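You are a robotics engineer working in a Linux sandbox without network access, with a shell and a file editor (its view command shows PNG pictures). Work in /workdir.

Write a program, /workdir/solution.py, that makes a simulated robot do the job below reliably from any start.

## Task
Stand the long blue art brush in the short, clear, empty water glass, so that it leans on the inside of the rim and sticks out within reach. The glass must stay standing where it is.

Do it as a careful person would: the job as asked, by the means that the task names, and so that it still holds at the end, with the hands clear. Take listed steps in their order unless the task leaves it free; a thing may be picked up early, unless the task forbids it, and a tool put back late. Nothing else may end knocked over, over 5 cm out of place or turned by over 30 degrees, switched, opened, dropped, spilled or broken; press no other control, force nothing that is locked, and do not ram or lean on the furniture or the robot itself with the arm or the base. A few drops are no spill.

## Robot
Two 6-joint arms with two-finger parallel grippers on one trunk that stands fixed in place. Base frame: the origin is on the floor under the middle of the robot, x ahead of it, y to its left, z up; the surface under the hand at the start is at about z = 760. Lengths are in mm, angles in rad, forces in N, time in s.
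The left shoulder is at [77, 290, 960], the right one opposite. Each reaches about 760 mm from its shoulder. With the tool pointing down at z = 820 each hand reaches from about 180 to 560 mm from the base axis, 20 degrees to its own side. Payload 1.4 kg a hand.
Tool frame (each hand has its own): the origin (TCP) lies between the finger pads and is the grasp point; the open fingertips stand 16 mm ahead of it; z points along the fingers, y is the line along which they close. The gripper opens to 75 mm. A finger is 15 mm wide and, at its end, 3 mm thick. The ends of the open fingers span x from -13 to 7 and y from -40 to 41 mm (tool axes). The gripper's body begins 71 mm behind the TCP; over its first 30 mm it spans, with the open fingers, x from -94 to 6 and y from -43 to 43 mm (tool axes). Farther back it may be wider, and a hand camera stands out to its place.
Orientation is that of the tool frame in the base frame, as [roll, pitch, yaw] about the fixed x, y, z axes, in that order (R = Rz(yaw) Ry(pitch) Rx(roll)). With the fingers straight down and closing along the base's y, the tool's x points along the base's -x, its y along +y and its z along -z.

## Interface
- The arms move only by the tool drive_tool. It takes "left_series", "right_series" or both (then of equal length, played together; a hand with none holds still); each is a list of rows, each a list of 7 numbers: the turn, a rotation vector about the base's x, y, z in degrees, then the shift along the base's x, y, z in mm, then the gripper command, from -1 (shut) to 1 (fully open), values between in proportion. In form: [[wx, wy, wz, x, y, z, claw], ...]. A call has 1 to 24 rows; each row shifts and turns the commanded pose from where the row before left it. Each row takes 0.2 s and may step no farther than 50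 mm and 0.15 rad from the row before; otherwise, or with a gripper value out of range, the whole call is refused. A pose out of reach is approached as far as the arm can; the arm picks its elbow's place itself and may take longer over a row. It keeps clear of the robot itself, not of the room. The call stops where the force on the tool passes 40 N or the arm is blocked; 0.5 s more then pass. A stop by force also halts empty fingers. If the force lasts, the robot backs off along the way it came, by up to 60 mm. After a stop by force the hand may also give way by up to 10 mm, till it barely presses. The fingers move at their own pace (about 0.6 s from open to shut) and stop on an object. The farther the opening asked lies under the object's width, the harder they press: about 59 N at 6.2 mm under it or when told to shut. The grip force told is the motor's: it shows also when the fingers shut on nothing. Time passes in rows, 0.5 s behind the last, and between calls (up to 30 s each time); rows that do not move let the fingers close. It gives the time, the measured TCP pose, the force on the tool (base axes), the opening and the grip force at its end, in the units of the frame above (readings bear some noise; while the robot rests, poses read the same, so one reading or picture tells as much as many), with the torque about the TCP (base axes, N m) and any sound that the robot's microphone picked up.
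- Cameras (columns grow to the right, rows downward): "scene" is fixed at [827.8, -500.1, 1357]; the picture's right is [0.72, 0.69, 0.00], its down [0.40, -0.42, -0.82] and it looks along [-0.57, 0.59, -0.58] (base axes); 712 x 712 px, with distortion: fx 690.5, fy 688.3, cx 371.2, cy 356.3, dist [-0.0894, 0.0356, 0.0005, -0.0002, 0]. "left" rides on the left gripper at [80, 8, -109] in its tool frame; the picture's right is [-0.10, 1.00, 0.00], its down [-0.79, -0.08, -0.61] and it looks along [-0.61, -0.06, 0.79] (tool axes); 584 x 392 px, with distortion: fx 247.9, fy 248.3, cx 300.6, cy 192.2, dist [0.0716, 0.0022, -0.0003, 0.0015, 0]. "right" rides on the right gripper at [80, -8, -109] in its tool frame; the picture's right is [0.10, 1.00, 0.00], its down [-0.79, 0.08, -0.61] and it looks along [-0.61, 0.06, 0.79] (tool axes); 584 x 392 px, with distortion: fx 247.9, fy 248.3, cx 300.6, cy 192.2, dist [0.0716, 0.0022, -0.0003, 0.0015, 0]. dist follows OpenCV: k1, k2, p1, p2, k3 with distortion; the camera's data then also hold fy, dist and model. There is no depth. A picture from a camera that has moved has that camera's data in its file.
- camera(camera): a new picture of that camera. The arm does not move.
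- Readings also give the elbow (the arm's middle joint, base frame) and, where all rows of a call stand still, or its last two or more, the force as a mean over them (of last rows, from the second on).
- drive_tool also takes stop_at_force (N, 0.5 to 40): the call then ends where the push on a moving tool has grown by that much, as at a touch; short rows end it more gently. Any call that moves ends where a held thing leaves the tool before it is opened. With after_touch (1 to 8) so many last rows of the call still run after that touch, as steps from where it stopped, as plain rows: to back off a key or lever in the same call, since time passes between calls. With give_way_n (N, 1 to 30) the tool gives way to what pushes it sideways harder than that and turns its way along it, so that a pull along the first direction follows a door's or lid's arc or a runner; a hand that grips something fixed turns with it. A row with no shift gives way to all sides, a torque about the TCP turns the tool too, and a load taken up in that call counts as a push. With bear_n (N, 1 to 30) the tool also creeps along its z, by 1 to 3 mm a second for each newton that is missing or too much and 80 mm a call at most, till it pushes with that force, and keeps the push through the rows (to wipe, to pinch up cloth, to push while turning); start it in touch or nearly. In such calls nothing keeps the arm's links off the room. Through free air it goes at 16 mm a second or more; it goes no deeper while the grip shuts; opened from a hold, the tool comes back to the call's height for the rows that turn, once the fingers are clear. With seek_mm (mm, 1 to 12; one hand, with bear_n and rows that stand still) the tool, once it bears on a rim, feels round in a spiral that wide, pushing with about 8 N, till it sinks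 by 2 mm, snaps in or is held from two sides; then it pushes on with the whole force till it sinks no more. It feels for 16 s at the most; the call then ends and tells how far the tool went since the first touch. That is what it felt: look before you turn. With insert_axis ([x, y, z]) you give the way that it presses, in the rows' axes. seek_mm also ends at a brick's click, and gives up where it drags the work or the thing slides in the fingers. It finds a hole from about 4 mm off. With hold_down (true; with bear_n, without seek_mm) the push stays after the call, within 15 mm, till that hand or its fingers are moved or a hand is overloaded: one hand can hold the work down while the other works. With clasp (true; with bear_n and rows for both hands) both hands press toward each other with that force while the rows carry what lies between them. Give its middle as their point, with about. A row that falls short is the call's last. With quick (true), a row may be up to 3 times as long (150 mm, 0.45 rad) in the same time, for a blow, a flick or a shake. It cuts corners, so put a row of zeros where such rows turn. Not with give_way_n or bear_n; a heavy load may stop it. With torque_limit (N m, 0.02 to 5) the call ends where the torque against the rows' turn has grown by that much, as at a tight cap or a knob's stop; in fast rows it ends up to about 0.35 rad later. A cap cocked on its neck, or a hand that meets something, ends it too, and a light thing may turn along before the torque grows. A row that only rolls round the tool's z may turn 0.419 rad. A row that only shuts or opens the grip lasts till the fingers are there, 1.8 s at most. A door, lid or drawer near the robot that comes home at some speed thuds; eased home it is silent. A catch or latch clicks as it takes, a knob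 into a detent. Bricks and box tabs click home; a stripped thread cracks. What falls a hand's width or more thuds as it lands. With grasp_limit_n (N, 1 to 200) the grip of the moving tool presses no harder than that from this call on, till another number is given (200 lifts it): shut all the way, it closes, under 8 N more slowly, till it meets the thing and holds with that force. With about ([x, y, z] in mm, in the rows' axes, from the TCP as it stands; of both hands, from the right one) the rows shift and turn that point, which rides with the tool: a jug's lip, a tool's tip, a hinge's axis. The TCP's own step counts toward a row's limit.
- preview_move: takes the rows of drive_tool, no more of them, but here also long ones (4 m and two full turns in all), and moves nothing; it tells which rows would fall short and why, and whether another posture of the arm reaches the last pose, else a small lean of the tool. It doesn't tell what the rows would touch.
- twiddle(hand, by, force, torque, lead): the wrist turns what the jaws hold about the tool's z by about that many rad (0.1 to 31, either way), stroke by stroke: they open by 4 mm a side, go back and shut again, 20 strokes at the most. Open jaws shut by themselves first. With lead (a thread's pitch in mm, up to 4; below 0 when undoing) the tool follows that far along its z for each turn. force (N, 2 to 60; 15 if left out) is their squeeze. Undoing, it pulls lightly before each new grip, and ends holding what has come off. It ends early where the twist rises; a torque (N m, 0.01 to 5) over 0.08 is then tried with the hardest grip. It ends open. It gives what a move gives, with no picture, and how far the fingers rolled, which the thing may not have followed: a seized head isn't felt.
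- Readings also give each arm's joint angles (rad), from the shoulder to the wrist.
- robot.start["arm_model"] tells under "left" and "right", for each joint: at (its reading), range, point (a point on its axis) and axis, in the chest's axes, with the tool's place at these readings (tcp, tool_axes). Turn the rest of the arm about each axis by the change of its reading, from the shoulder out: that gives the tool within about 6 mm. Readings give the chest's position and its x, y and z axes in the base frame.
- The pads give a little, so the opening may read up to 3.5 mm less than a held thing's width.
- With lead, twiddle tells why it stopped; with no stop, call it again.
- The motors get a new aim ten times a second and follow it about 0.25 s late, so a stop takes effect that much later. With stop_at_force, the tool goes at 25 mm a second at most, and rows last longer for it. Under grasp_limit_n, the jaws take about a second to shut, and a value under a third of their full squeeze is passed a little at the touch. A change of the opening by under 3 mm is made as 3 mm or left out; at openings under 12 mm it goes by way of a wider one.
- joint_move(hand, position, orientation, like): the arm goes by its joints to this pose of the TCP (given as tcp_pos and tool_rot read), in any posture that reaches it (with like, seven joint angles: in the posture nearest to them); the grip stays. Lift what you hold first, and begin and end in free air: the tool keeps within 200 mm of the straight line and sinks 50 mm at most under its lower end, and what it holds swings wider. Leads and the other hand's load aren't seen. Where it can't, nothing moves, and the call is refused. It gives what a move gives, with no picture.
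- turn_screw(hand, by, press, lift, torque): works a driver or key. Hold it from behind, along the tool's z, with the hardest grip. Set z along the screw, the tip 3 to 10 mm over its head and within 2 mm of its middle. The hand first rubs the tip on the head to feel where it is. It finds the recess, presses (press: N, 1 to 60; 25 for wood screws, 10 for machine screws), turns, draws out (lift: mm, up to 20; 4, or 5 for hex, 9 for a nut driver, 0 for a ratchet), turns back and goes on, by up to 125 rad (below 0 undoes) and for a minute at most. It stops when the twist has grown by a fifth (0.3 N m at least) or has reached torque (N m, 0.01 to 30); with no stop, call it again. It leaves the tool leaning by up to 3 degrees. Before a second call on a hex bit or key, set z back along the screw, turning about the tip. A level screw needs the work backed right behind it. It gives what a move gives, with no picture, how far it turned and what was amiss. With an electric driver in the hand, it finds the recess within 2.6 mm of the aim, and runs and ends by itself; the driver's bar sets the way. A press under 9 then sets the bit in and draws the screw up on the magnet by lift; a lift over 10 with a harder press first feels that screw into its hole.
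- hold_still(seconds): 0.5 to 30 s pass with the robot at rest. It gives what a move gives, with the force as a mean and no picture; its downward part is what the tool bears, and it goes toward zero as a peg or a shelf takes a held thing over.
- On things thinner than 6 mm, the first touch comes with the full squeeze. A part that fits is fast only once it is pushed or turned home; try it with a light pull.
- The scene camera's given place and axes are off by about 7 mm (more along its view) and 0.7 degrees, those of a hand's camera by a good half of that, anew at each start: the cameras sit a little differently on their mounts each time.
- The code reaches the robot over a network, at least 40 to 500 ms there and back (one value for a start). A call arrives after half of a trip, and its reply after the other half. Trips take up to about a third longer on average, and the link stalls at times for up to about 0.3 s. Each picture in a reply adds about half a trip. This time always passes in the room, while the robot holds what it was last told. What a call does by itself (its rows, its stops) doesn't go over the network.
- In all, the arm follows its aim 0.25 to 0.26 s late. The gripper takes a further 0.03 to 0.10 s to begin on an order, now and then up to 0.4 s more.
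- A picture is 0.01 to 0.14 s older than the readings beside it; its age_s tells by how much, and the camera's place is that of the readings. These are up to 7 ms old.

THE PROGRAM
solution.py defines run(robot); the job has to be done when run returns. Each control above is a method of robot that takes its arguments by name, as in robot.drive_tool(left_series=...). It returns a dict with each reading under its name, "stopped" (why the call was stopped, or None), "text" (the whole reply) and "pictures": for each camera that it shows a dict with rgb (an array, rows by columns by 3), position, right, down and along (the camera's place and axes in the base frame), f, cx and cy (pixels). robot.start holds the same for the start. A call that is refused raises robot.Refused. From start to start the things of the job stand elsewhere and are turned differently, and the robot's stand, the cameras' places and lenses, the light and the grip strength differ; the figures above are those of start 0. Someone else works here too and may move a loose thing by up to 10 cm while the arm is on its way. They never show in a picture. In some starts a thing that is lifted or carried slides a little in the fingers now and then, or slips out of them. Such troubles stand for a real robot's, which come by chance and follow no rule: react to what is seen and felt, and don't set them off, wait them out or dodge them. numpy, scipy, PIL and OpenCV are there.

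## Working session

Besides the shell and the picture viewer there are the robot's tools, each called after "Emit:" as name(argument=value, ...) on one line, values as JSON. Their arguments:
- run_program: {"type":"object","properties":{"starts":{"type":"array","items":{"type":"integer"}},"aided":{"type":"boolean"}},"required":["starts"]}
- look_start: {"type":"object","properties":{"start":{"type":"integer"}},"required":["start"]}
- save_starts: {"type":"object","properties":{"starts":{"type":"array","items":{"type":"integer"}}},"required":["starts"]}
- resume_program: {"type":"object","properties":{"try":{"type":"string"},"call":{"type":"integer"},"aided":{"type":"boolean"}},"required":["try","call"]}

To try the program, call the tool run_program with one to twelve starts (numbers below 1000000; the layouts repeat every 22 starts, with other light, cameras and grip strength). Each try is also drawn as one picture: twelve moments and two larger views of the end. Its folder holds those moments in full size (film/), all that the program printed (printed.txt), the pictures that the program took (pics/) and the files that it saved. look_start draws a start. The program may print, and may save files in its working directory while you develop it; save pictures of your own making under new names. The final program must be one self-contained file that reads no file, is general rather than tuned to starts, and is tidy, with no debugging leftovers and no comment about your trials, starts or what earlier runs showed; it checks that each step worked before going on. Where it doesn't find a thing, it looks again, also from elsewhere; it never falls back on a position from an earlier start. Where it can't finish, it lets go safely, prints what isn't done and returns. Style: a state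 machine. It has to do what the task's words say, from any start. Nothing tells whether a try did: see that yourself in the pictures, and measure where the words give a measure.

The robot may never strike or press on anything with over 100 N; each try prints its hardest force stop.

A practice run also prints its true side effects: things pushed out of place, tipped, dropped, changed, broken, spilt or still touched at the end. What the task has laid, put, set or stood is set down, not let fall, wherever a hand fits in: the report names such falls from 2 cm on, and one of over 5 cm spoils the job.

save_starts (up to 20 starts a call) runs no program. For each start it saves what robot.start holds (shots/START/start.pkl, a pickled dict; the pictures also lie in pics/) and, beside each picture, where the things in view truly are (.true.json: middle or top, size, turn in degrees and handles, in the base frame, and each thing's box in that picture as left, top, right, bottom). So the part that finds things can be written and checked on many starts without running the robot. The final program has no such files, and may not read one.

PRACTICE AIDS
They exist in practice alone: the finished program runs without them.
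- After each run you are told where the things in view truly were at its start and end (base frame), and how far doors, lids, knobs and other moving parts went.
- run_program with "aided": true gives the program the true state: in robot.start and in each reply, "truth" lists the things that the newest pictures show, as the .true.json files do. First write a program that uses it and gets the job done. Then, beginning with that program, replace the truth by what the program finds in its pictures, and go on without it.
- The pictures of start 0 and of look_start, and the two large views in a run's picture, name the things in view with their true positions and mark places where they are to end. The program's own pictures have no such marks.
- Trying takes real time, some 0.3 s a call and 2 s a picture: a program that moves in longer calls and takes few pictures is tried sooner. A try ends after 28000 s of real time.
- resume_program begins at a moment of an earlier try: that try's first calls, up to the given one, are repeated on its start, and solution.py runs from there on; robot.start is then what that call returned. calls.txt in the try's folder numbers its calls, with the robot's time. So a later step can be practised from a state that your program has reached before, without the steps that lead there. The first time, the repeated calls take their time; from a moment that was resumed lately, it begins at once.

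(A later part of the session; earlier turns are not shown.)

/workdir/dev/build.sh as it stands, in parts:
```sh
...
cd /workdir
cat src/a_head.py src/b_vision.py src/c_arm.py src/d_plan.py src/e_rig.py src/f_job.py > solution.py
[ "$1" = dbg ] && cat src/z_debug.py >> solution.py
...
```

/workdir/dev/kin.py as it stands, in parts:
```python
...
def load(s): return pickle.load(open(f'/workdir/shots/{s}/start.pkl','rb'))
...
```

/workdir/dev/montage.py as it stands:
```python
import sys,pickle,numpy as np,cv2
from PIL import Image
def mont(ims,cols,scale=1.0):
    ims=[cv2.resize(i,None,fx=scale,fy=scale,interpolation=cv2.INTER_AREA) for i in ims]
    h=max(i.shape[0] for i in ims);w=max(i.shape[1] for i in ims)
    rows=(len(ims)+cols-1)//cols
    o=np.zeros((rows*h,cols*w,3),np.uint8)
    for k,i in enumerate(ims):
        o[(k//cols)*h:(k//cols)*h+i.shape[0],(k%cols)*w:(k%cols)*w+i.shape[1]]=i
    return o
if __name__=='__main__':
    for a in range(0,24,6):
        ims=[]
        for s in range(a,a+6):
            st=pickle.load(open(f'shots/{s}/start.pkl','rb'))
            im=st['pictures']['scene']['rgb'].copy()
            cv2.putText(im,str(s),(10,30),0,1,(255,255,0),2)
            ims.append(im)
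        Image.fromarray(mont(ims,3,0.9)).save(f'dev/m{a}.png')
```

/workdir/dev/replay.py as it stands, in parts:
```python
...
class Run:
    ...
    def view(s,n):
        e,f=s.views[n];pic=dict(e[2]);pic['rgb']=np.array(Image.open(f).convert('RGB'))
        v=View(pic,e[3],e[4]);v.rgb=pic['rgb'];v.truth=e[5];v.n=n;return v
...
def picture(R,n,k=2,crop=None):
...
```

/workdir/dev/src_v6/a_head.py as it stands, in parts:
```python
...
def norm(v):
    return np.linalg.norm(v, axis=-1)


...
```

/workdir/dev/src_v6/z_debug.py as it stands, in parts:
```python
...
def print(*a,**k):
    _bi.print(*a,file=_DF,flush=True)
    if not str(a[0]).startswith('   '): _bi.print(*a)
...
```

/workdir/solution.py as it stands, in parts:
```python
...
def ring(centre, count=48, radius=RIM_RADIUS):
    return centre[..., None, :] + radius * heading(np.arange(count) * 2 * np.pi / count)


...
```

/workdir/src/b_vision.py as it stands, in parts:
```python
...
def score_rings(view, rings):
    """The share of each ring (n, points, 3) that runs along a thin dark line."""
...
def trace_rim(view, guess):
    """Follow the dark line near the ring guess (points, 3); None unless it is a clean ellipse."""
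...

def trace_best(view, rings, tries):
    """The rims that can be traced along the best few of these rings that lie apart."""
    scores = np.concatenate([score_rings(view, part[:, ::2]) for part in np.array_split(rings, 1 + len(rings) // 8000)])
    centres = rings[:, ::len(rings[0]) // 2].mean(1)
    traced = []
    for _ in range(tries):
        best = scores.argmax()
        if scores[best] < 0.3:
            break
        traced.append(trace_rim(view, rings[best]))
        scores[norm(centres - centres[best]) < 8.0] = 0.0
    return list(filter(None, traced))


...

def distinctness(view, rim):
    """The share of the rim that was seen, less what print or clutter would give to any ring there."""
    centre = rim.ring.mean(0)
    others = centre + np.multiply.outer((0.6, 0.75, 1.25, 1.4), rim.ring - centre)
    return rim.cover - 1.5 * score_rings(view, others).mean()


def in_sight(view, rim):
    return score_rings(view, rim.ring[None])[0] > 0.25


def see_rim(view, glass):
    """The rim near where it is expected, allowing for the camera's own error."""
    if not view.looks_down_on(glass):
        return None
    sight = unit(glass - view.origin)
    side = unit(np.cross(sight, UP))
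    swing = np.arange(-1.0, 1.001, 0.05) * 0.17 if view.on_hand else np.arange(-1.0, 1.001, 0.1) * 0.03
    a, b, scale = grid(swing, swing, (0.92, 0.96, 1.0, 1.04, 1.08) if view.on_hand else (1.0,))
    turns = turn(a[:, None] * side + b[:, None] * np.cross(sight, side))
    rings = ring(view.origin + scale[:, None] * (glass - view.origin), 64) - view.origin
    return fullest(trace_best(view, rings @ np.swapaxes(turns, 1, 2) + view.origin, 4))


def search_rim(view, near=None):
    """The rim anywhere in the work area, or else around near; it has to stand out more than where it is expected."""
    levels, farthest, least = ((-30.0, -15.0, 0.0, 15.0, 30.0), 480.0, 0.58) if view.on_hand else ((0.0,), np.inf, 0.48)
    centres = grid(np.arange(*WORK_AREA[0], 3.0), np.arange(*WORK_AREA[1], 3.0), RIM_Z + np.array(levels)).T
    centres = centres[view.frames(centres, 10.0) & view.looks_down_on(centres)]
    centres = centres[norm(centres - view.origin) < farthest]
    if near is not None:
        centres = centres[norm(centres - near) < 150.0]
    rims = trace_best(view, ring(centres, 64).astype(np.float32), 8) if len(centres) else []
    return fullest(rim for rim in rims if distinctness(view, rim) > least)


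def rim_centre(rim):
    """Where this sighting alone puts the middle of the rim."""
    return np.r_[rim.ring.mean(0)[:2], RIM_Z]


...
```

Emit:
run_program(starts=[3,11,37,19,5,18], aided=true)

```text
start 3: the program ran to its end; ended at 107 s after 70 calls; force stops 0; side effects: none; picture: runs/026_start3/film.png
truly, at the start (base frame, mm): art brush middle [627.0, 128.0, 765.0], turned -142.0 degrees; water jar top [455.0, 6.0, 769.0], turned 116.0 degrees; brush water glass middle [455.0, 6.0, 815.0], turned 116.0 degrees; pink dye pad lid middle [483.0, -280.0, 778.0], turned -111.0 degrees; pink dye ink pad middle [483.0, -280.0, 773.0], turned -111.0 degrees; yellow blending tool middle [357.0, -364.0, 796.0], turned -135.0 degrees; coral dye pad lid middle [468.0, -318.0, 778.0], turned -111.0 degrees; coral dye ink pad middle [468.0, -318.0, 773.0], turned -111.0 degrees; pink blending tool middle [407.0, -414.0, 796.0], turned -135.0 degrees; orange card flap middle [608.0, -219.0, 768.0], turned to -0.0 degrees (shut 0.0, open 178.0)
truly, at the end (base frame, mm): art brush middle [455.0, 34.0, 868.0], turned 83.0 degrees; water jar top [455.0, 6.0, 769.0], turned 116.0 degrees; brush water glass middle [455.0, 6.0, 815.0], turned 116.0 degrees; pink dye pad lid middle [483.0, -280.0, 778.0], turned -111.0 degrees; coral dye pad lid middle [468.0, -318.0, 778.0], turned -111.0 degrees; pink dye ink pad middle [483.0, -280.0, 773.0], turned -111.0 degrees; coral dye ink pad middle [468.0, -318.0, 773.0], turned -111.0 degrees; orange card flap middle [608.0, -219.0, 768.0], turned to -0.0 degrees (shut 0.0, open 178.0); orange greeting card middle [629.0, -258.0, 767.0], turned -156.0 degrees; pale pink greeting card front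 middle [700.0, -284.0, 771.0], turned to -0.0 degrees (shut 0.0, open 178.0); pale pink greeting card middle [700.0, -284.0, 770.0], turned -149.0 degrees; glass craft mat middle [702.0, -210.0, 763.0], turned -135.0 degrees
truly, parts that move: orange card flap turns from 0 (shut) to 178 (open) degrees: -0 at the start, -0 to -0 on the way, -0 at the end; punch lever turns from 0 (shut) to 15 (open) degrees: -0 at the start, -0 to -0 on the way, -0 at the end; pale pink greeting card front turns from 0 (shut) to 178 (open) degrees: -0 at the start, -0 to -0 on the way, -0 at the end; dragonfly greeting card front turns from 0 (shut) to 178 (open) degrees: -0 at the start, -0 to -0 on the way, -0 at the end; leaf folder flap turns from 0 (shut) to 178 (open) degrees: -0 at the start, -0 to -0 on the way, -0 at the end; flower folder flap turns from 0 (shut) to 178 (open) degrees: -0 at the start, -0 to -0 on the way, -0 at the end
MODE 0
survey
plan
post_lookout
post_lookout
  the glass has moved
plan
post_lookout
  the free hand found no place from which it sees the glass
make_room
survey
plan
post_lookout
approach
descend
pinch
carry
aim
replan
post_lookout
carry
aim
insert
release
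verify
finish
Done: the brush stands in the glass and leans on the rim.

start 11: the program ran to its end; ended at 177 s after 124 calls; force stops 0; side effects: none; picture: runs/026_start11/film.png
truly, at the start (base frame, mm): art brush middle [523.0, 112.0, 765.0], turned 10.0 degrees; water jar top [443.0, -69.0, 769.0], turned -116.0 degrees; brush water glass middle [443.0, -69.0, 815.0], turned -116.0 degrees; yellow blending tool middle [393.0, -329.0, 796.0], turned -135.0 degrees; pink dye pad lid middle [518.0, -245.0, 778.0], turned -111.0 degrees; coral dye pad lid middle [504.0, -283.0, 778.0], turned -111.0 degrees; pink dye ink pad middle [518.0, -245.0, 773.0], turned -111.0 degrees; wooden stamp middle [304.0, -382.0, 772.0], turned -127.0 degrees; coral dye ink pad middle [504.0, -283.0, 773.0], turned -111.0 degrees; pink blending tool middle [442.0, -378.0, 796.0], turned -135.0 degrees; wooden stamp middle [361.0, -417.0, 772.0], turned -141.0 degrees; white blending tool middle [494.0, -426.0, 796.0], turned -135.0 degrees; yellow pigment pad lid middle [602.0, -345.0, 815.0], turned -164.0 degrees; yellow pigment ink pad middle [602.0, -345.0, 809.0], turned -164.0 degrees; orange card flap middle [643.0, -184.0, 768.0], turned to -0.0 degrees (shut 0.0, open 178.0); red pigment pad lid middle [604.0, -343.0, 797.0], turned -159.0 degrees
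truly, at the end (base frame, mm): art brush middle [455.0, -93.0, 869.0], turned -54.0 degrees; water jar top [443.0, -69.0, 769.0], turned -116.0 degrees; yellow pigment pad lid middle [602.0, -345.0, 815.0], turned -164.0 degrees; yellow pigment ink pad middle [602.0, -345.0, 809.0], turned -164.0 degrees; red pigment pad lid middle [604.0, -343.0, 797.0], turned -159.0 degrees; coral dye pad lid middle [504.0, -283.0, 778.0], turned -111.0 degrees; pink dye pad lid middle [518.0, -245.0, 778.0], turned -111.0 degrees; red pigment ink pad middle [604.0, -343.0, 791.0], turned -159.0 degrees; coral dye ink pad middle [504.0, -283.0, 773.0], turned -111.0 degrees; pink dye ink pad middle [518.0, -245.0, 773.0], turned -111.0 degrees; green pigment pad lid middle [605.0, -340.0, 779.0], turned -157.0 degrees; green pigment ink pad middle [605.0, -340.0, 773.0], turned -157.0 degrees; pink blending tool middle [442.0, -378.0, 796.0], turned -135.0 degrees; white blending tool middle [494.0, -426.0, 796.0], turned -135.0 degrees; yellow blending tool middle [393.0, -329.0, 796.0], turned -135.0 degrees; pink mousse lid middle [671.0, -400.0, 799.0], turned -133.0 degrees
truly, parts that move: orange card flap turns from 0 (shut) to 178 (open) degrees: -0 at the start, -0 to -0 on the way, -0 at the end; punch lever turns from 0 (shut) to 15 (open) degrees: -0 at the start, -0 to -0 on the way, -0 at the end; leaf folder flap turns from 0 (shut) to 178 (open) degrees: -0 at the start, -0 to -0 on the way, -0 at the end; pale pink greeting card front turns from 0 (shut) to 178 (open) degrees: -0 at the start, -0 to -0 on the way, -0 at the end; dragonfly greeting card front turns from 0 (shut) to 178 (open) degrees: -0 at the start, -0 to -0 on the way, -0 at the end
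MODE 0
survey
plan
post_lookout
approach
descend
pinch
carry
aim
  the held brush could not be measured against the glass
replan
post_lookout
post_lookout
post_lookout
  the glass has moved
replan
post_lookout
post_lookout
post_lookout
  the glass has moved
replan
  the brush can't be put into the glass as it is held
put_back
step_back
survey
plan
post_lookout
  the free hand found no place from which it sees the glass
make_room
survey
plan
post_lookout
approach
descend
pinch
carry
aim
insert
release
verify
finish
Done: the brush stands in the glass and leans on the rim.

start 37: the program ran to its end; ended at 67 s after 49 calls; force stops 0; side effects: none; picture: runs/026_start37/film.png
truly, at the start (base frame, mm): art brush middle [532.0, 144.0, 765.0], turned -13.0 degrees; water jar top [422.0, -37.0, 769.0], turned 78.0 degrees; brush water glass middle [422.0, -37.0, 815.0], turned 78.0 degrees; yellow blending tool middle [357.0, -364.0, 796.0], turned -135.0 degrees; pink dye pad lid middle [483.0, -280.0, 778.0], turned -111.0 degrees; pink dye ink pad middle [483.0, -280.0, 773.0], turned -111.0 degrees; coral dye pad lid middle [468.0, -318.0, 778.0], turned -111.0 degrees; coral dye ink pad middle [468.0, -318.0, 773.0], turned -111.0 degrees; wooden stamp middle [269.0, -417.0, 772.0], turned -127.0 degrees; pink blending tool middle [407.0, -414.0, 796.0], turned -135.0 degrees; wooden stamp middle [325.0, -453.0, 772.0], turned -141.0 degrees; orange card flap middle [608.0, -219.0, 768.0], turned to -0.0 degrees (shut 0.0, open 178.0)
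truly, at the end (base frame, mm): art brush middle [402.0, -20.0, 868.0], turned -34.0 degrees; water jar top [422.0, -37.0, 769.0], turned 78.0 degrees; brush water glass middle [422.0, -37.0, 815.0], turned 78.0 degrees; yellow blending tool middle [357.0, -364.0, 796.0], turned -135.0 degrees
truly, parts that move: orange card flap turns from 0 (shut) to 178 (open) degrees: -0 at the start, -0 to -0 on the way, -0 at the end; leaf folder flap turns from 0 (shut) to 178 (open) degrees: -0 at the start, -0 to -0 on the way, -0 at the end; dragonfly greeting card front turns from 0 (shut) to 178 (open) degrees: -0 at the start, -0 to -0 on the way, -0 at the end; flower folder flap turns from 0 (shut) to 178 (open) degrees: -0 at the start, -0 to -0 on the way, -0 at the end; pale pink greeting card front turns from 0 (shut) to 178 (open) degrees: -0 at the start, -0 to -0 on the way, -0 at the end
MODE 1
survey
plan
post_lookout
approach
descend
pinch
carry
  the glass has moved
replan
post_lookout
carry
aim
insert
release
verify
finish
Done: the brush stands in the glass and leans on the rim.

start 19: the program ran to its end; ended at 68 s after 46 calls; force stops 0; side effects: none; picture: runs/026_start19/film.png
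truly, at the start (base frame, mm): art brush middle [485.0, 182.0, 765.0], turned -121.0 degrees; water jar top [436.0, 8.0, 769.0], turned 47.0 degrees; brush water glass middle [436.0, 8.0, 815.0], turned 47.0 degrees; pink dye pad lid middle [483.0, -280.0, 778.0], turned -111.0 degrees; yellow blending tool middle [357.0, -364.0, 796.0], turned -135.0 degrees; pink dye ink pad middle [483.0, -280.0, 773.0], turned -111.0 degrees; coral dye pad lid middle [468.0, -318.0, 778.0], turned -111.0 degrees; coral dye ink pad middle [468.0, -318.0, 773.0], turned -111.0 degrees; wooden stamp middle [269.0, -417.0, 772.0], turned -127.0 degrees; pink blending tool middle [407.0, -414.0, 796.0], turned -135.0 degrees; orange card flap middle [608.0, -219.0, 768.0], turned to -0.0 degrees (shut 0.0, open 178.0); wooden stamp middle [325.0, -453.0, 772.0], turned -141.0 degrees
truly, at the end (base frame, mm): art brush middle [418.0, -12.0, 868.0], turned 47.0 degrees; water jar top [436.0, 8.0, 769.0], turned 47.0 degrees; brush water glass middle [436.0, 8.0, 815.0], turned 47.0 degrees; yellow blending tool middle [357.0, -364.0, 796.0], turned -135.0 degrees; pink dye pad lid middle [483.0, -280.0, 778.0], turned -111.0 degrees; pink dye ink pad middle [483.0, -280.0, 773.0], turned -111.0 degrees; coral dye pad lid middle [468.0, -318.0, 778.0], turned -111.0 degrees; coral dye ink pad middle [468.0, -318.0, 773.0], turned -111.0 degrees; wooden stamp middle [269.0, -417.0, 772.0], turned -127.0 degrees; orange card flap middle [608.0, -219.0, 768.0], turned to -0.0 degrees (shut 0.0, open 178.0); red pigment ink pad middle [569.0, -379.0, 791.0], turned -159.0 degrees; green pigment pad lid middle [569.0, -375.0, 779.0], turned -157.0 degrees; green pigment ink pad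 middle [569.0, -375.0, 773.0], turned -157.0 degrees; orange greeting card middle [629.0, -258.0, 767.0], turned -156.0 degrees
truly, parts that move: orange card flap turns from 0 (shut) to 178 (open) degrees: -0 at the start, -0 to -0 on the way, -0 at the end; leaf folder flap turns from 0 (shut) to 178 (open) degrees: -0 at the start, -0 to -0 on the way, -0 at the end; flower folder flap turns from 0 (shut) to 178 (open) degrees: -0 at the start, -0 to -0 on the way, -0 at the end; dragonfly greeting card front turns from 0 (shut) to 178 (open) degrees: -0 at the start, -0 to -0 on the way, -0 at the end
MODE 1
survey
plan
post_lookout
approach
descend
pinch
carry
  the glass has moved
replan
post_lookout
carry
aim
insert
release
verify
finish
Done: the brush stands in the glass and leans on the rim.

start 5: the program ran to its end; ended at 66 s after 50 calls; force stops 0; side effects: none; picture: runs/026_start5/film.png
truly, at the start (base frame, mm): art brush middle [483.0, 84.0, 765.0], turned -101.0 degrees; brush water glass middle [355.0, -116.0, 815.0], turned 17.0 degrees; pink dye pad lid middle [483.0, -351.0, 778.0], turned -111.0 degrees; pink dye ink pad middle [483.0, -351.0, 773.0], turned -111.0 degrees; coral dye pad lid middle [468.0, -389.0, 778.0], turned -111.0 degrees; yellow blending tool middle [357.0, -435.0, 796.0], turned -135.0 degrees; coral dye ink pad middle [468.0, -389.0, 773.0], turned -111.0 degrees; orange card flap middle [608.0, -290.0, 768.0], turned to -0.0 degrees (shut 0.0, open 178.0); pink blending tool middle [407.0, -484.0, 796.0], turned -135.0 degrees; orange greeting card middle [629.0, -328.0, 767.0], turned -156.0 degrees; yellow pigment pad lid middle [567.0, -451.0, 815.0], turned -164.0 degrees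; yellow pigment ink pad middle [567.0, -451.0, 809.0], turned -164.0 degrees; red pigment pad lid middle [569.0, -450.0, 797.0], turned -159.0 degrees; red pigment ink pad middle [569.0, -450.0, 791.0], turned -159.0 degrees; green pigment pad lid middle [569.0, -446.0, 779.0], turned -157.0 degrees; green pigment ink pad middle [569.0, -446.0, 773.0], turned -157.0 degrees
truly, at the end (base frame, mm): art brush middle [333.0, -130.0, 869.0], turned -151.0 degrees; water jar top [355.0, -116.0, 769.0], turned 17.0 degrees; pink dye pad lid middle [483.0, -351.0, 778.0], turned -111.0 degrees; pink dye ink pad middle [483.0, -351.0, 773.0], turned -111.0 degrees; coral dye pad lid middle [468.0, -389.0, 778.0], turned -111.0 degrees; coral dye ink pad middle [468.0, -389.0, 773.0], turned -111.0 degrees; brush water glass middle [355.0, -116.0, 815.0], turned 17.0 degrees; orange card flap middle [608.0, -290.0, 768.0], turned to -0.0 degrees (shut 0.0, open 178.0); yellow pigment pad lid middle [567.0, -451.0, 815.0], turned -164.0 degrees; yellow pigment ink pad middle [567.0, -451.0, 809.0], turned -164.0 degrees; orange greeting card middle [629.0, -328.0, 767.0], turned -156.0 degrees; red pigment pad lid middle [569.0, -450.0, 797.0], turned -159.0 degrees; red pigment ink pad middle [569.0, -450.0, 791.0], turned -159.0 degrees; yellow blending tool middle [357.0, -435.0, 796.0], turned -135.0 degrees; green pigment pad lid middle [569.0, -446.0, 779.0], turned -157.0 degrees; green pigment ink pad middle [569.0, -446.0, 773.0], turned -157.0 degrees
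truly, parts that move: orange card flap turns from 0 (shut) to 178 (open) degrees: -0 at the start, -0 to -0 on the way, -0 at the end
MODE 2
survey
plan
post_lookout
approach
descend
pinch
carry
aim
  the glass has moved
replan
post_lookout
carry
aim
insert
release
verify
finish
Done: the brush stands in the glass and leans on the rim.

start 18: the program ran to its end; ended at 73 s after 51 calls; force stops 0; side effects: none; picture: runs/026_start18/film.png
truly, at the start (base frame, mm): art brush middle [559.0, 128.0, 765.0], turned 1.0 degrees; water jar top [375.0, -1.0, 769.0], turned -121.0 degrees; brush water glass middle [375.0, -1.0, 815.0], turned -121.0 degrees; pink dye pad lid middle [447.0, -245.0, 778.0], turned -111.0 degrees; pink dye ink pad middle [447.0, -245.0, 773.0], turned -111.0 degrees; coral dye pad lid middle [433.0, -283.0, 778.0], turned -111.0 degrees; coral dye ink pad middle [433.0, -283.0, 773.0], turned -111.0 degrees; yellow blending tool middle [322.0, -329.0, 796.0], turned -135.0 degrees; orange card flap middle [573.0, -184.0, 768.0], turned to -0.0 degrees (shut 0.0, open 178.0); pink blending tool middle [371.0, -378.0, 796.0], turned -135.0 degrees; orange greeting card middle [593.0, -222.0, 767.0], turned -156.0 degrees; yellow pigment pad lid middle [531.0, -345.0, 815.0], turned -164.0 degrees; wooden stamp middle [233.0, -382.0, 772.0], turned -127.0 degrees; yellow pigment ink pad middle [531.0, -345.0, 809.0], turned -164.0 degrees; red pigment pad lid middle [533.0, -343.0, 797.0], turned -159.0 degrees; red pigment ink pad middle [533.0, -343.0, 791.0], turned -159.0 degrees
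truly, at the end (base frame, mm): art brush middle [349.0, 8.0, 868.0], turned -19.0 degrees; water jar top [375.0, -1.0, 769.0], turned -121.0 degrees; pink dye pad lid middle [447.0, -245.0, 778.0], turned -111.0 degrees; pink dye ink pad middle [447.0, -245.0, 773.0], turned -111.0 degrees; orange card flap middle [573.0, -184.0, 768.0], turned to -0.0 degrees (shut 0.0, open 178.0); coral dye pad lid middle [433.0, -283.0, 778.0], turned -111.0 degrees; brush water glass middle [375.0, -1.0, 815.0], turned -121.0 degrees; orange greeting card middle [593.0, -222.0, 767.0], turned -156.0 degrees; glass craft mat middle [666.0, -175.0, 763.0], turned -135.0 degrees; pale pink greeting card front middle [665.0, -249.0, 771.0], turned to -0.0 degrees (shut 0.0, open 178.0); dragonfly greeting card front middle [704.0, -140.0, 771.0], turned to -0.0 degrees (shut 0.0, open 178.0); yellow blending tool middle [322.0, -329.0, 796.0], turned -135.0 degrees; dragonfly greeting card middle [704.0, -140.0, 769.0], turned -130.0 degrees; wooden stamp middle [233.0, -382.0, 772.0], turned -127.0 degrees; flower folder flap middle [809.0, -24.0, 774.0], turned to -0.0 degrees (shut 0.0, open 178.0); flower embossing folder middle [809.0, -24.0, 772.0], turned -113.0 degrees
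truly, parts that move: orange card flap turns from 0 (shut) to 178 (open) degrees: -0 at the start, -0 to -0 on the way, -0 at the end; pale pink greeting card front turns from 0 (shut) to 178 (open) degrees: -0 at the start, -0 to -0 on the way, -0 at the end; dragonfly greeting card front turns from 0 (shut) to 178 (open) degrees: -0 at the start, -0 to -0 on the way, -0 at the end; leaf folder flap turns from 0 (shut) to 178 (open) degrees: -0 at the start, -0 to -0 on the way, -0 at the end; flower folder flap turns from 0 (shut) to 178 (open) degrees: -0 at the start, -0 to -0 on the way, -0 at the end
MODE 2
survey
plan
post_lookout
approach
descend
pinch
carry
aim
  the glass has moved
replan
post_lookout
carry
aim
insert
release
verify
finish
Done: the brush stands in the glass and leans on the rim.
```

```bash
cd /workdir; cat > dev/rimstats3.py <<'EOF'
import sys,glob
sys.argv=sys.argv[:2]
part=int(sys.argv[1]); sys.argv=['x']
src=open('/workdir/dev/replay.py').read().split("if __name__")[0]
exec(src)
dirs=sorted(d for d in glob.glob('/workdir/runs/*') if int(d.split('/')[-1][:3])>=16 and glob.glob(d+'/log.pkl'))[part::2]
out=[]
for d in dirs:
    n,s=d.split('/')[-1].split('_start')
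    try: R=Run(f'{int(n)}:{s}')
    except Exception as e: print(d,e);continue
    g=None
    for e in R.log:
        if e[0]=='view' and 'brush water glass' in e[5]: g=np.r_[e[5]['brush water glass']['centre'][:2],870.];break
    done=set()
    for e in R.log:
        if e[0]!='see_rim' or e[1] in done or e[1] not in R.views: continue
        done.add(e[1]);v=R.view(e[1]);r=see_rim(v,e[2])
        if r: out.append((n,s,e[1],v.on_hand,norm(e[2]-g),norm(rim_centre(r)-g),r.cover,distinctness(v,r)))
pickle.dump(out,open(f'/tmp/rs{part}.pkl','wb'))
EOF
time (python3 dev/rimstats3.py 0 & python3 dev/rimstats3.py 1; wait); python3 - <<'EOF'
import pickle,numpy as np
o=pickle.load(open('/tmp/rs0.pkl','rb'))+pickle.load(open('/tmp/rs1.pkl','rb'))
print(len(o))
for hand in (True,False):
    t=[x for x in o if x[3]==hand and x[5]<60]; f=[x for x in o if x[3]==hand and x[5]>=60]
    print('hand' if hand else 'scene',len(t),np.percentile([x[7] for x in t],[0,1,2,5,10,50]).round(2))
    for x in sorted(t,key=lambda x:x[7])[:10]: print('  T',x[:3],np.round(x[4:],2))
    for x in f: print('  F',x[:3],np.round(x[4:],2))
EOF
```

```text
1071
hand 352 [0.42 0.48 0.51 0.62 0.67 0.84]
  T ('025', '2', 55) [0.91 4.7  0.58 0.42]
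  T ('025', '2', 43) [0.67 4.84 0.58 0.44]
  T ('025', '2', 19) [ 2.08 23.79  0.64  0.47]
  T ('025', '2', 49) [0.89 4.68 0.61 0.48]
  T ('025', '301', 44) [5.04 8.95 0.5  0.48]
  T ('025', '2', 46) [ 0.75 21.19  0.62  0.5 ]
  T ('025', '2', 40) [ 0.73 37.73  0.66  0.5 ]
  T ('025', '301', 46) [ 5.04 17.19  0.53  0.51]
  T ('025', '2', 37) [ 6.85 15.    0.66  0.52]
  T ('018', '9', 77) [7.28 2.12 0.59 0.54]
  F ('026', '3', 7) [258.3  326.05   0.56   0.54]
  F ('026', '11', 8) [199.02 250.62   0.58   0.39]
  F ('026', '11', 32) [199.02 170.5    0.41   0.35]
  F ('026', '11', 43) [199.02 187.69   0.41   0.24]
  F ('026', '11', 53) [187.69 253.64   0.45   0.32]
  F ('026', '11', 67) [253.64 243.1    0.69  -0.3 ]
scene 713 [0.39 0.45 0.48 0.53 0.62 0.82]
  T ('016', '10', 109) [8.53 5.98 0.44 0.39]
  T ('016', '10', 50) [8.19 5.69 0.42 0.4 ]
  T ('025', '301', 29) [ 5.09 10.08  0.44  0.41]
  T ('022', '31', 142) [ 4.11 15.04  0.41  0.41]
  T ('016', '10', 110) [8.19 6.16 0.5  0.44]
  T ('025', '301', 32) [5.23 7.02 0.45 0.44]
  T ('016', '10', 141) [8.19 5.94 0.47 0.45]
  T ('017', '25', 21) [4.5  2.63 0.47 0.45]
  T ('025', '2', 7) [14.56  5.35  0.47  0.46]
  T ('016', '10', 46) [8.42 5.44 0.47 0.47]
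real	5m28.015s
user	9m13.484s
sys	0m21.175s
```

```bash
cd /workdir; cat > /tmp/p.py <<'EOF'
import sys; sys.argv=['x']
exec(open('/workdir/dev/replay.py').read().split("if __name__")[0])
A=Run('26:3');B=Run('26:11')
Image.fromarray(mont([picture(A,7,1.3),picture(B,8,1.3),picture(B,53,1.3),picture(B,67,1.3)],2)).save('/workdir/dev/a.png')
EOF
python3 /tmp/p.py
```

```text
(no output)
```

View /workdir/dev/a.png

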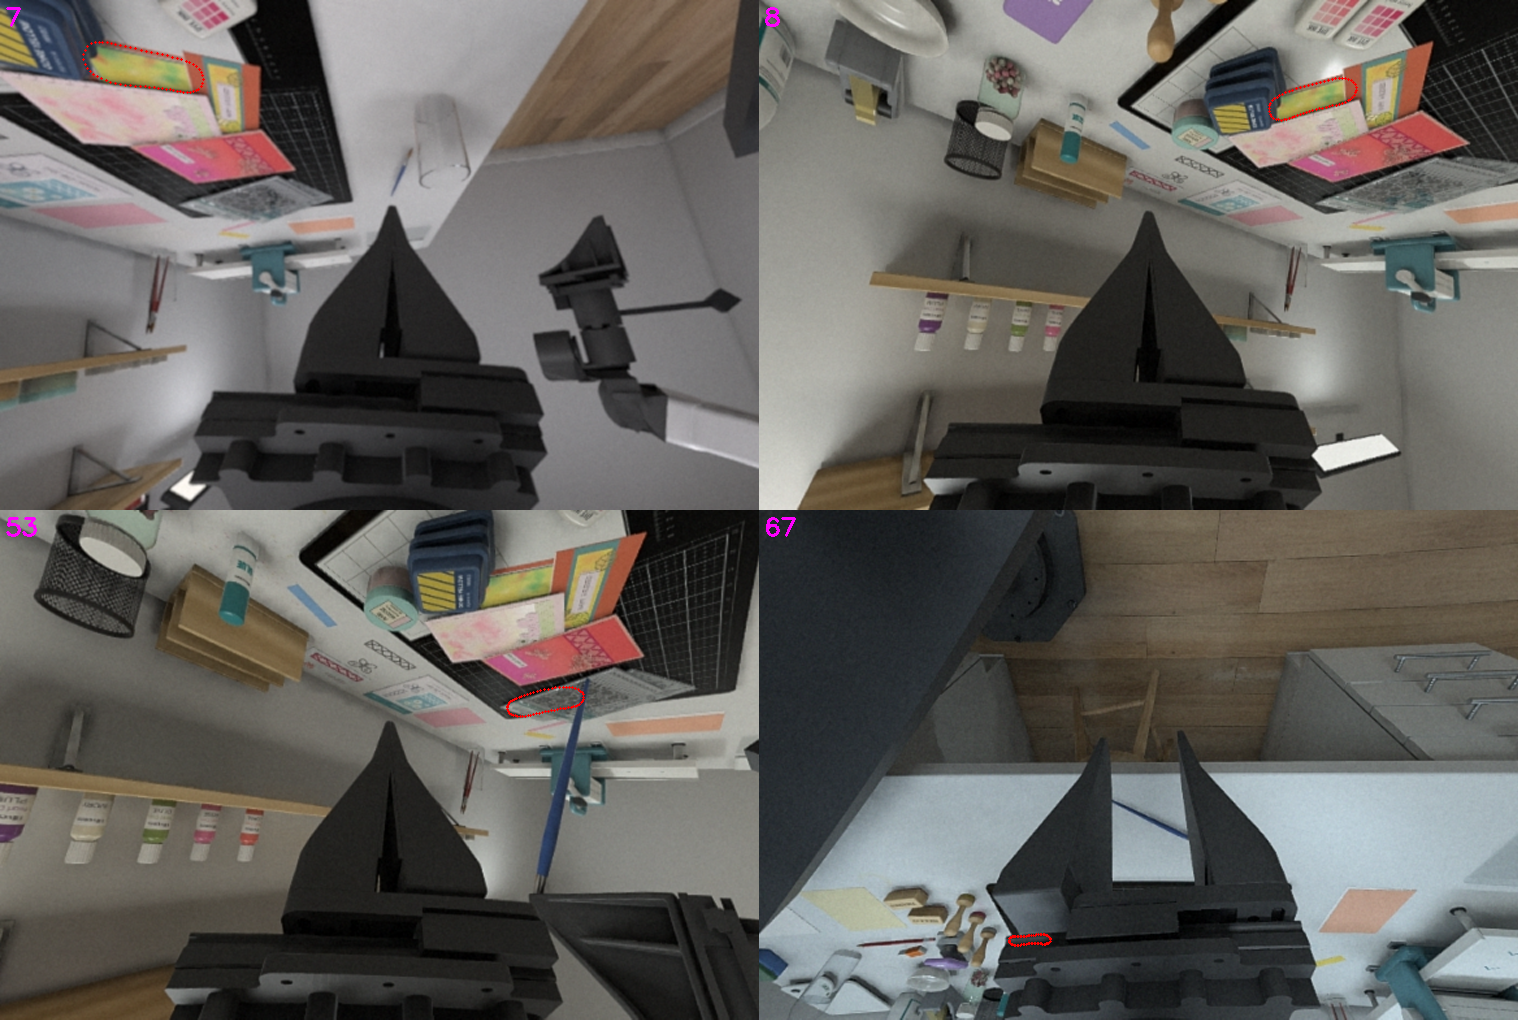

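```bash
cd /workdir; python3 - <<'EOF'
p='src/b_vision.py'; s=open(p).read()
old=s[s.index('def trace_best('):s.index('def see_rim(')]
new='''def distinctness(view, rim):
    """The share of the rim that was seen, less what print or clutter would give to any ring there."""
    centre = rim.ring.mean(0)
    others = centre + np.multiply.outer((0.6, 0.75, 1.25, 1.4), rim.ring - centre)
    return rim.cover - 1.5 * score_rings(view, others).mean()


def in_sight(view, rim):
    return score_rings(view, rim.ring[None])[0] > 0.25


def fullest(rims):
    return max(filter(None, rims), key=lambda rim: rim.cover, default=None)


def best_rim(view, rings, tries, least):
    """Trace the best few of these rings that lie apart, and keep the fullest of those that are distinct enough."""
    scores = np.concatenate([score_rings(view, part[:, ::2]) for part in np.array_split(rings, 1 + len(rings) // 8000)])
    centres = rings[:, ::len(rings[0]) // 2].mean(1)
    traced = []
    for _ in range(tries):
        best = scores.argmax()
        if scores[best] < 0.3:
            break
        traced.append(trace_rim(view, rings[best]))
        scores[norm(centres - centres[best]) < 8.0] = 0.0
    return fullest(rim for rim in traced if rim and distinctness(view, rim) > least)


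'''
s=s.replace(old,new)
s=s.replace("    return fullest(trace_best(view, rings @ np.swapaxes(turns, 1, 2) + view.origin, 4))\n","    return best_rim(view, rings @ np.swapaxes(turns, 1, 2) + view.origin, 4, 0.36)\n")
s=s.replace('''    rims = trace_best(view, ring(centres, 64).astype(np.float32), 8) if len(centres) else []
    return fullest(rim for rim in rims if distinctness(view, rim) > least)
''','''    return best_rim(view, ring(centres, 64).astype(np.float32), 8, least) if len(centres) else None
''')
open(p,'w').write(s)
EOF
dev/build.sh; awk 'length>120{print FILENAME": "FNR}' solution.py; sed -n '/^def distinctness/,/^def rim_centre/p' solution.py; cp -r src dev/src_v7
```

```text
1614 solution.py
def distinctness(view, rim):
    """The share of the rim that was seen, less what print or clutter would give to any ring there."""
    centre = rim.ring.mean(0)
    others = centre + np.multiply.outer((0.6, 0.75, 1.25, 1.4), rim.ring - centre)
    return rim.cover - 1.5 * score_rings(view, others).mean()


def in_sight(view, rim):
    return score_rings(view, rim.ring[None])[0] > 0.25


def fullest(rims):
    return max(filter(None, rims), key=lambda rim: rim.cover, default=None)


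def best_rim(view, rings, tries, least):
    """Trace the best few of these rings that lie apart, and keep the fullest of those that are distinct enough."""
    scores = np.concatenate([score_rings(view, part[:, ::2]) for part in np.array_split(rings, 1 + len(rings) // 8000)])
    centres = rings[:, ::len(rings[0]) // 2].mean(1)
    traced = []
    for _ in range(tries):
        best = scores.argmax()
        if scores[best] < 0.3:
            break
        traced.append(trace_rim(view, rings[best]))
        scores[norm(centres - centres[best]) < 8.0] = 0.0
    return fullest(rim for rim in traced if rim and distinctness(view, rim) > least)


def see_rim(view, glass):
    """The rim near where it is expected, allowing for the camera's own error."""
    if not view.looks_down_on(glass):
        return None
    sight = unit(glass - view.origin)
    side = unit(np.cross(sight, UP))
    swing = np.arange(-1.0, 1.001, 0.05) * 0.17 if view.on_hand else np.arange(-1.0, 1.001, 0.1) * 0.03
    a, b, scale = grid(swing, swing, (0.92, 0.96, 1.0, 1.04, 1.08) if view.on_hand else (1.0,))
    turns = turn(a[:, None] * side + b[:, None] * np.cross(sight, side))
    rings = ring(view.origin + scale[:, None] * (glass - view.origin), 64) - view.origin
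    return best_rim(view, rings @ np.swapaxes(turns, 1, 2) + view.origin, 4, 0.36)


def search_rim(view, near=None):
    """The rim anywhere in the work area, or else around near; it has to stand out more than where it is expected."""
    levels, farthest, least = ((-30.0, -15.0, 0.0, 15.0, 30.0), 480.0, 0.58) if view.on_hand else ((0.0,), np.inf, 0.48)
    centres = grid(np.arange(*WORK_AREA[0], 3.0), np.arange(*WORK_AREA[1], 3.0), RIM_Z + np.array(levels)).T
    centres = centres[view.frames(centres, 10.0) & view.looks_down_on(centres)]
    centres = centres[norm(centres - view.origin) < farthest]
    if near is not None:
        centres = centres[norm(centres - near) < 150.0]
    return best_rim(view, ring(centres, 64).astype(np.float32), 8, least) if len(centres) else None


def rim_centre(rim):
```

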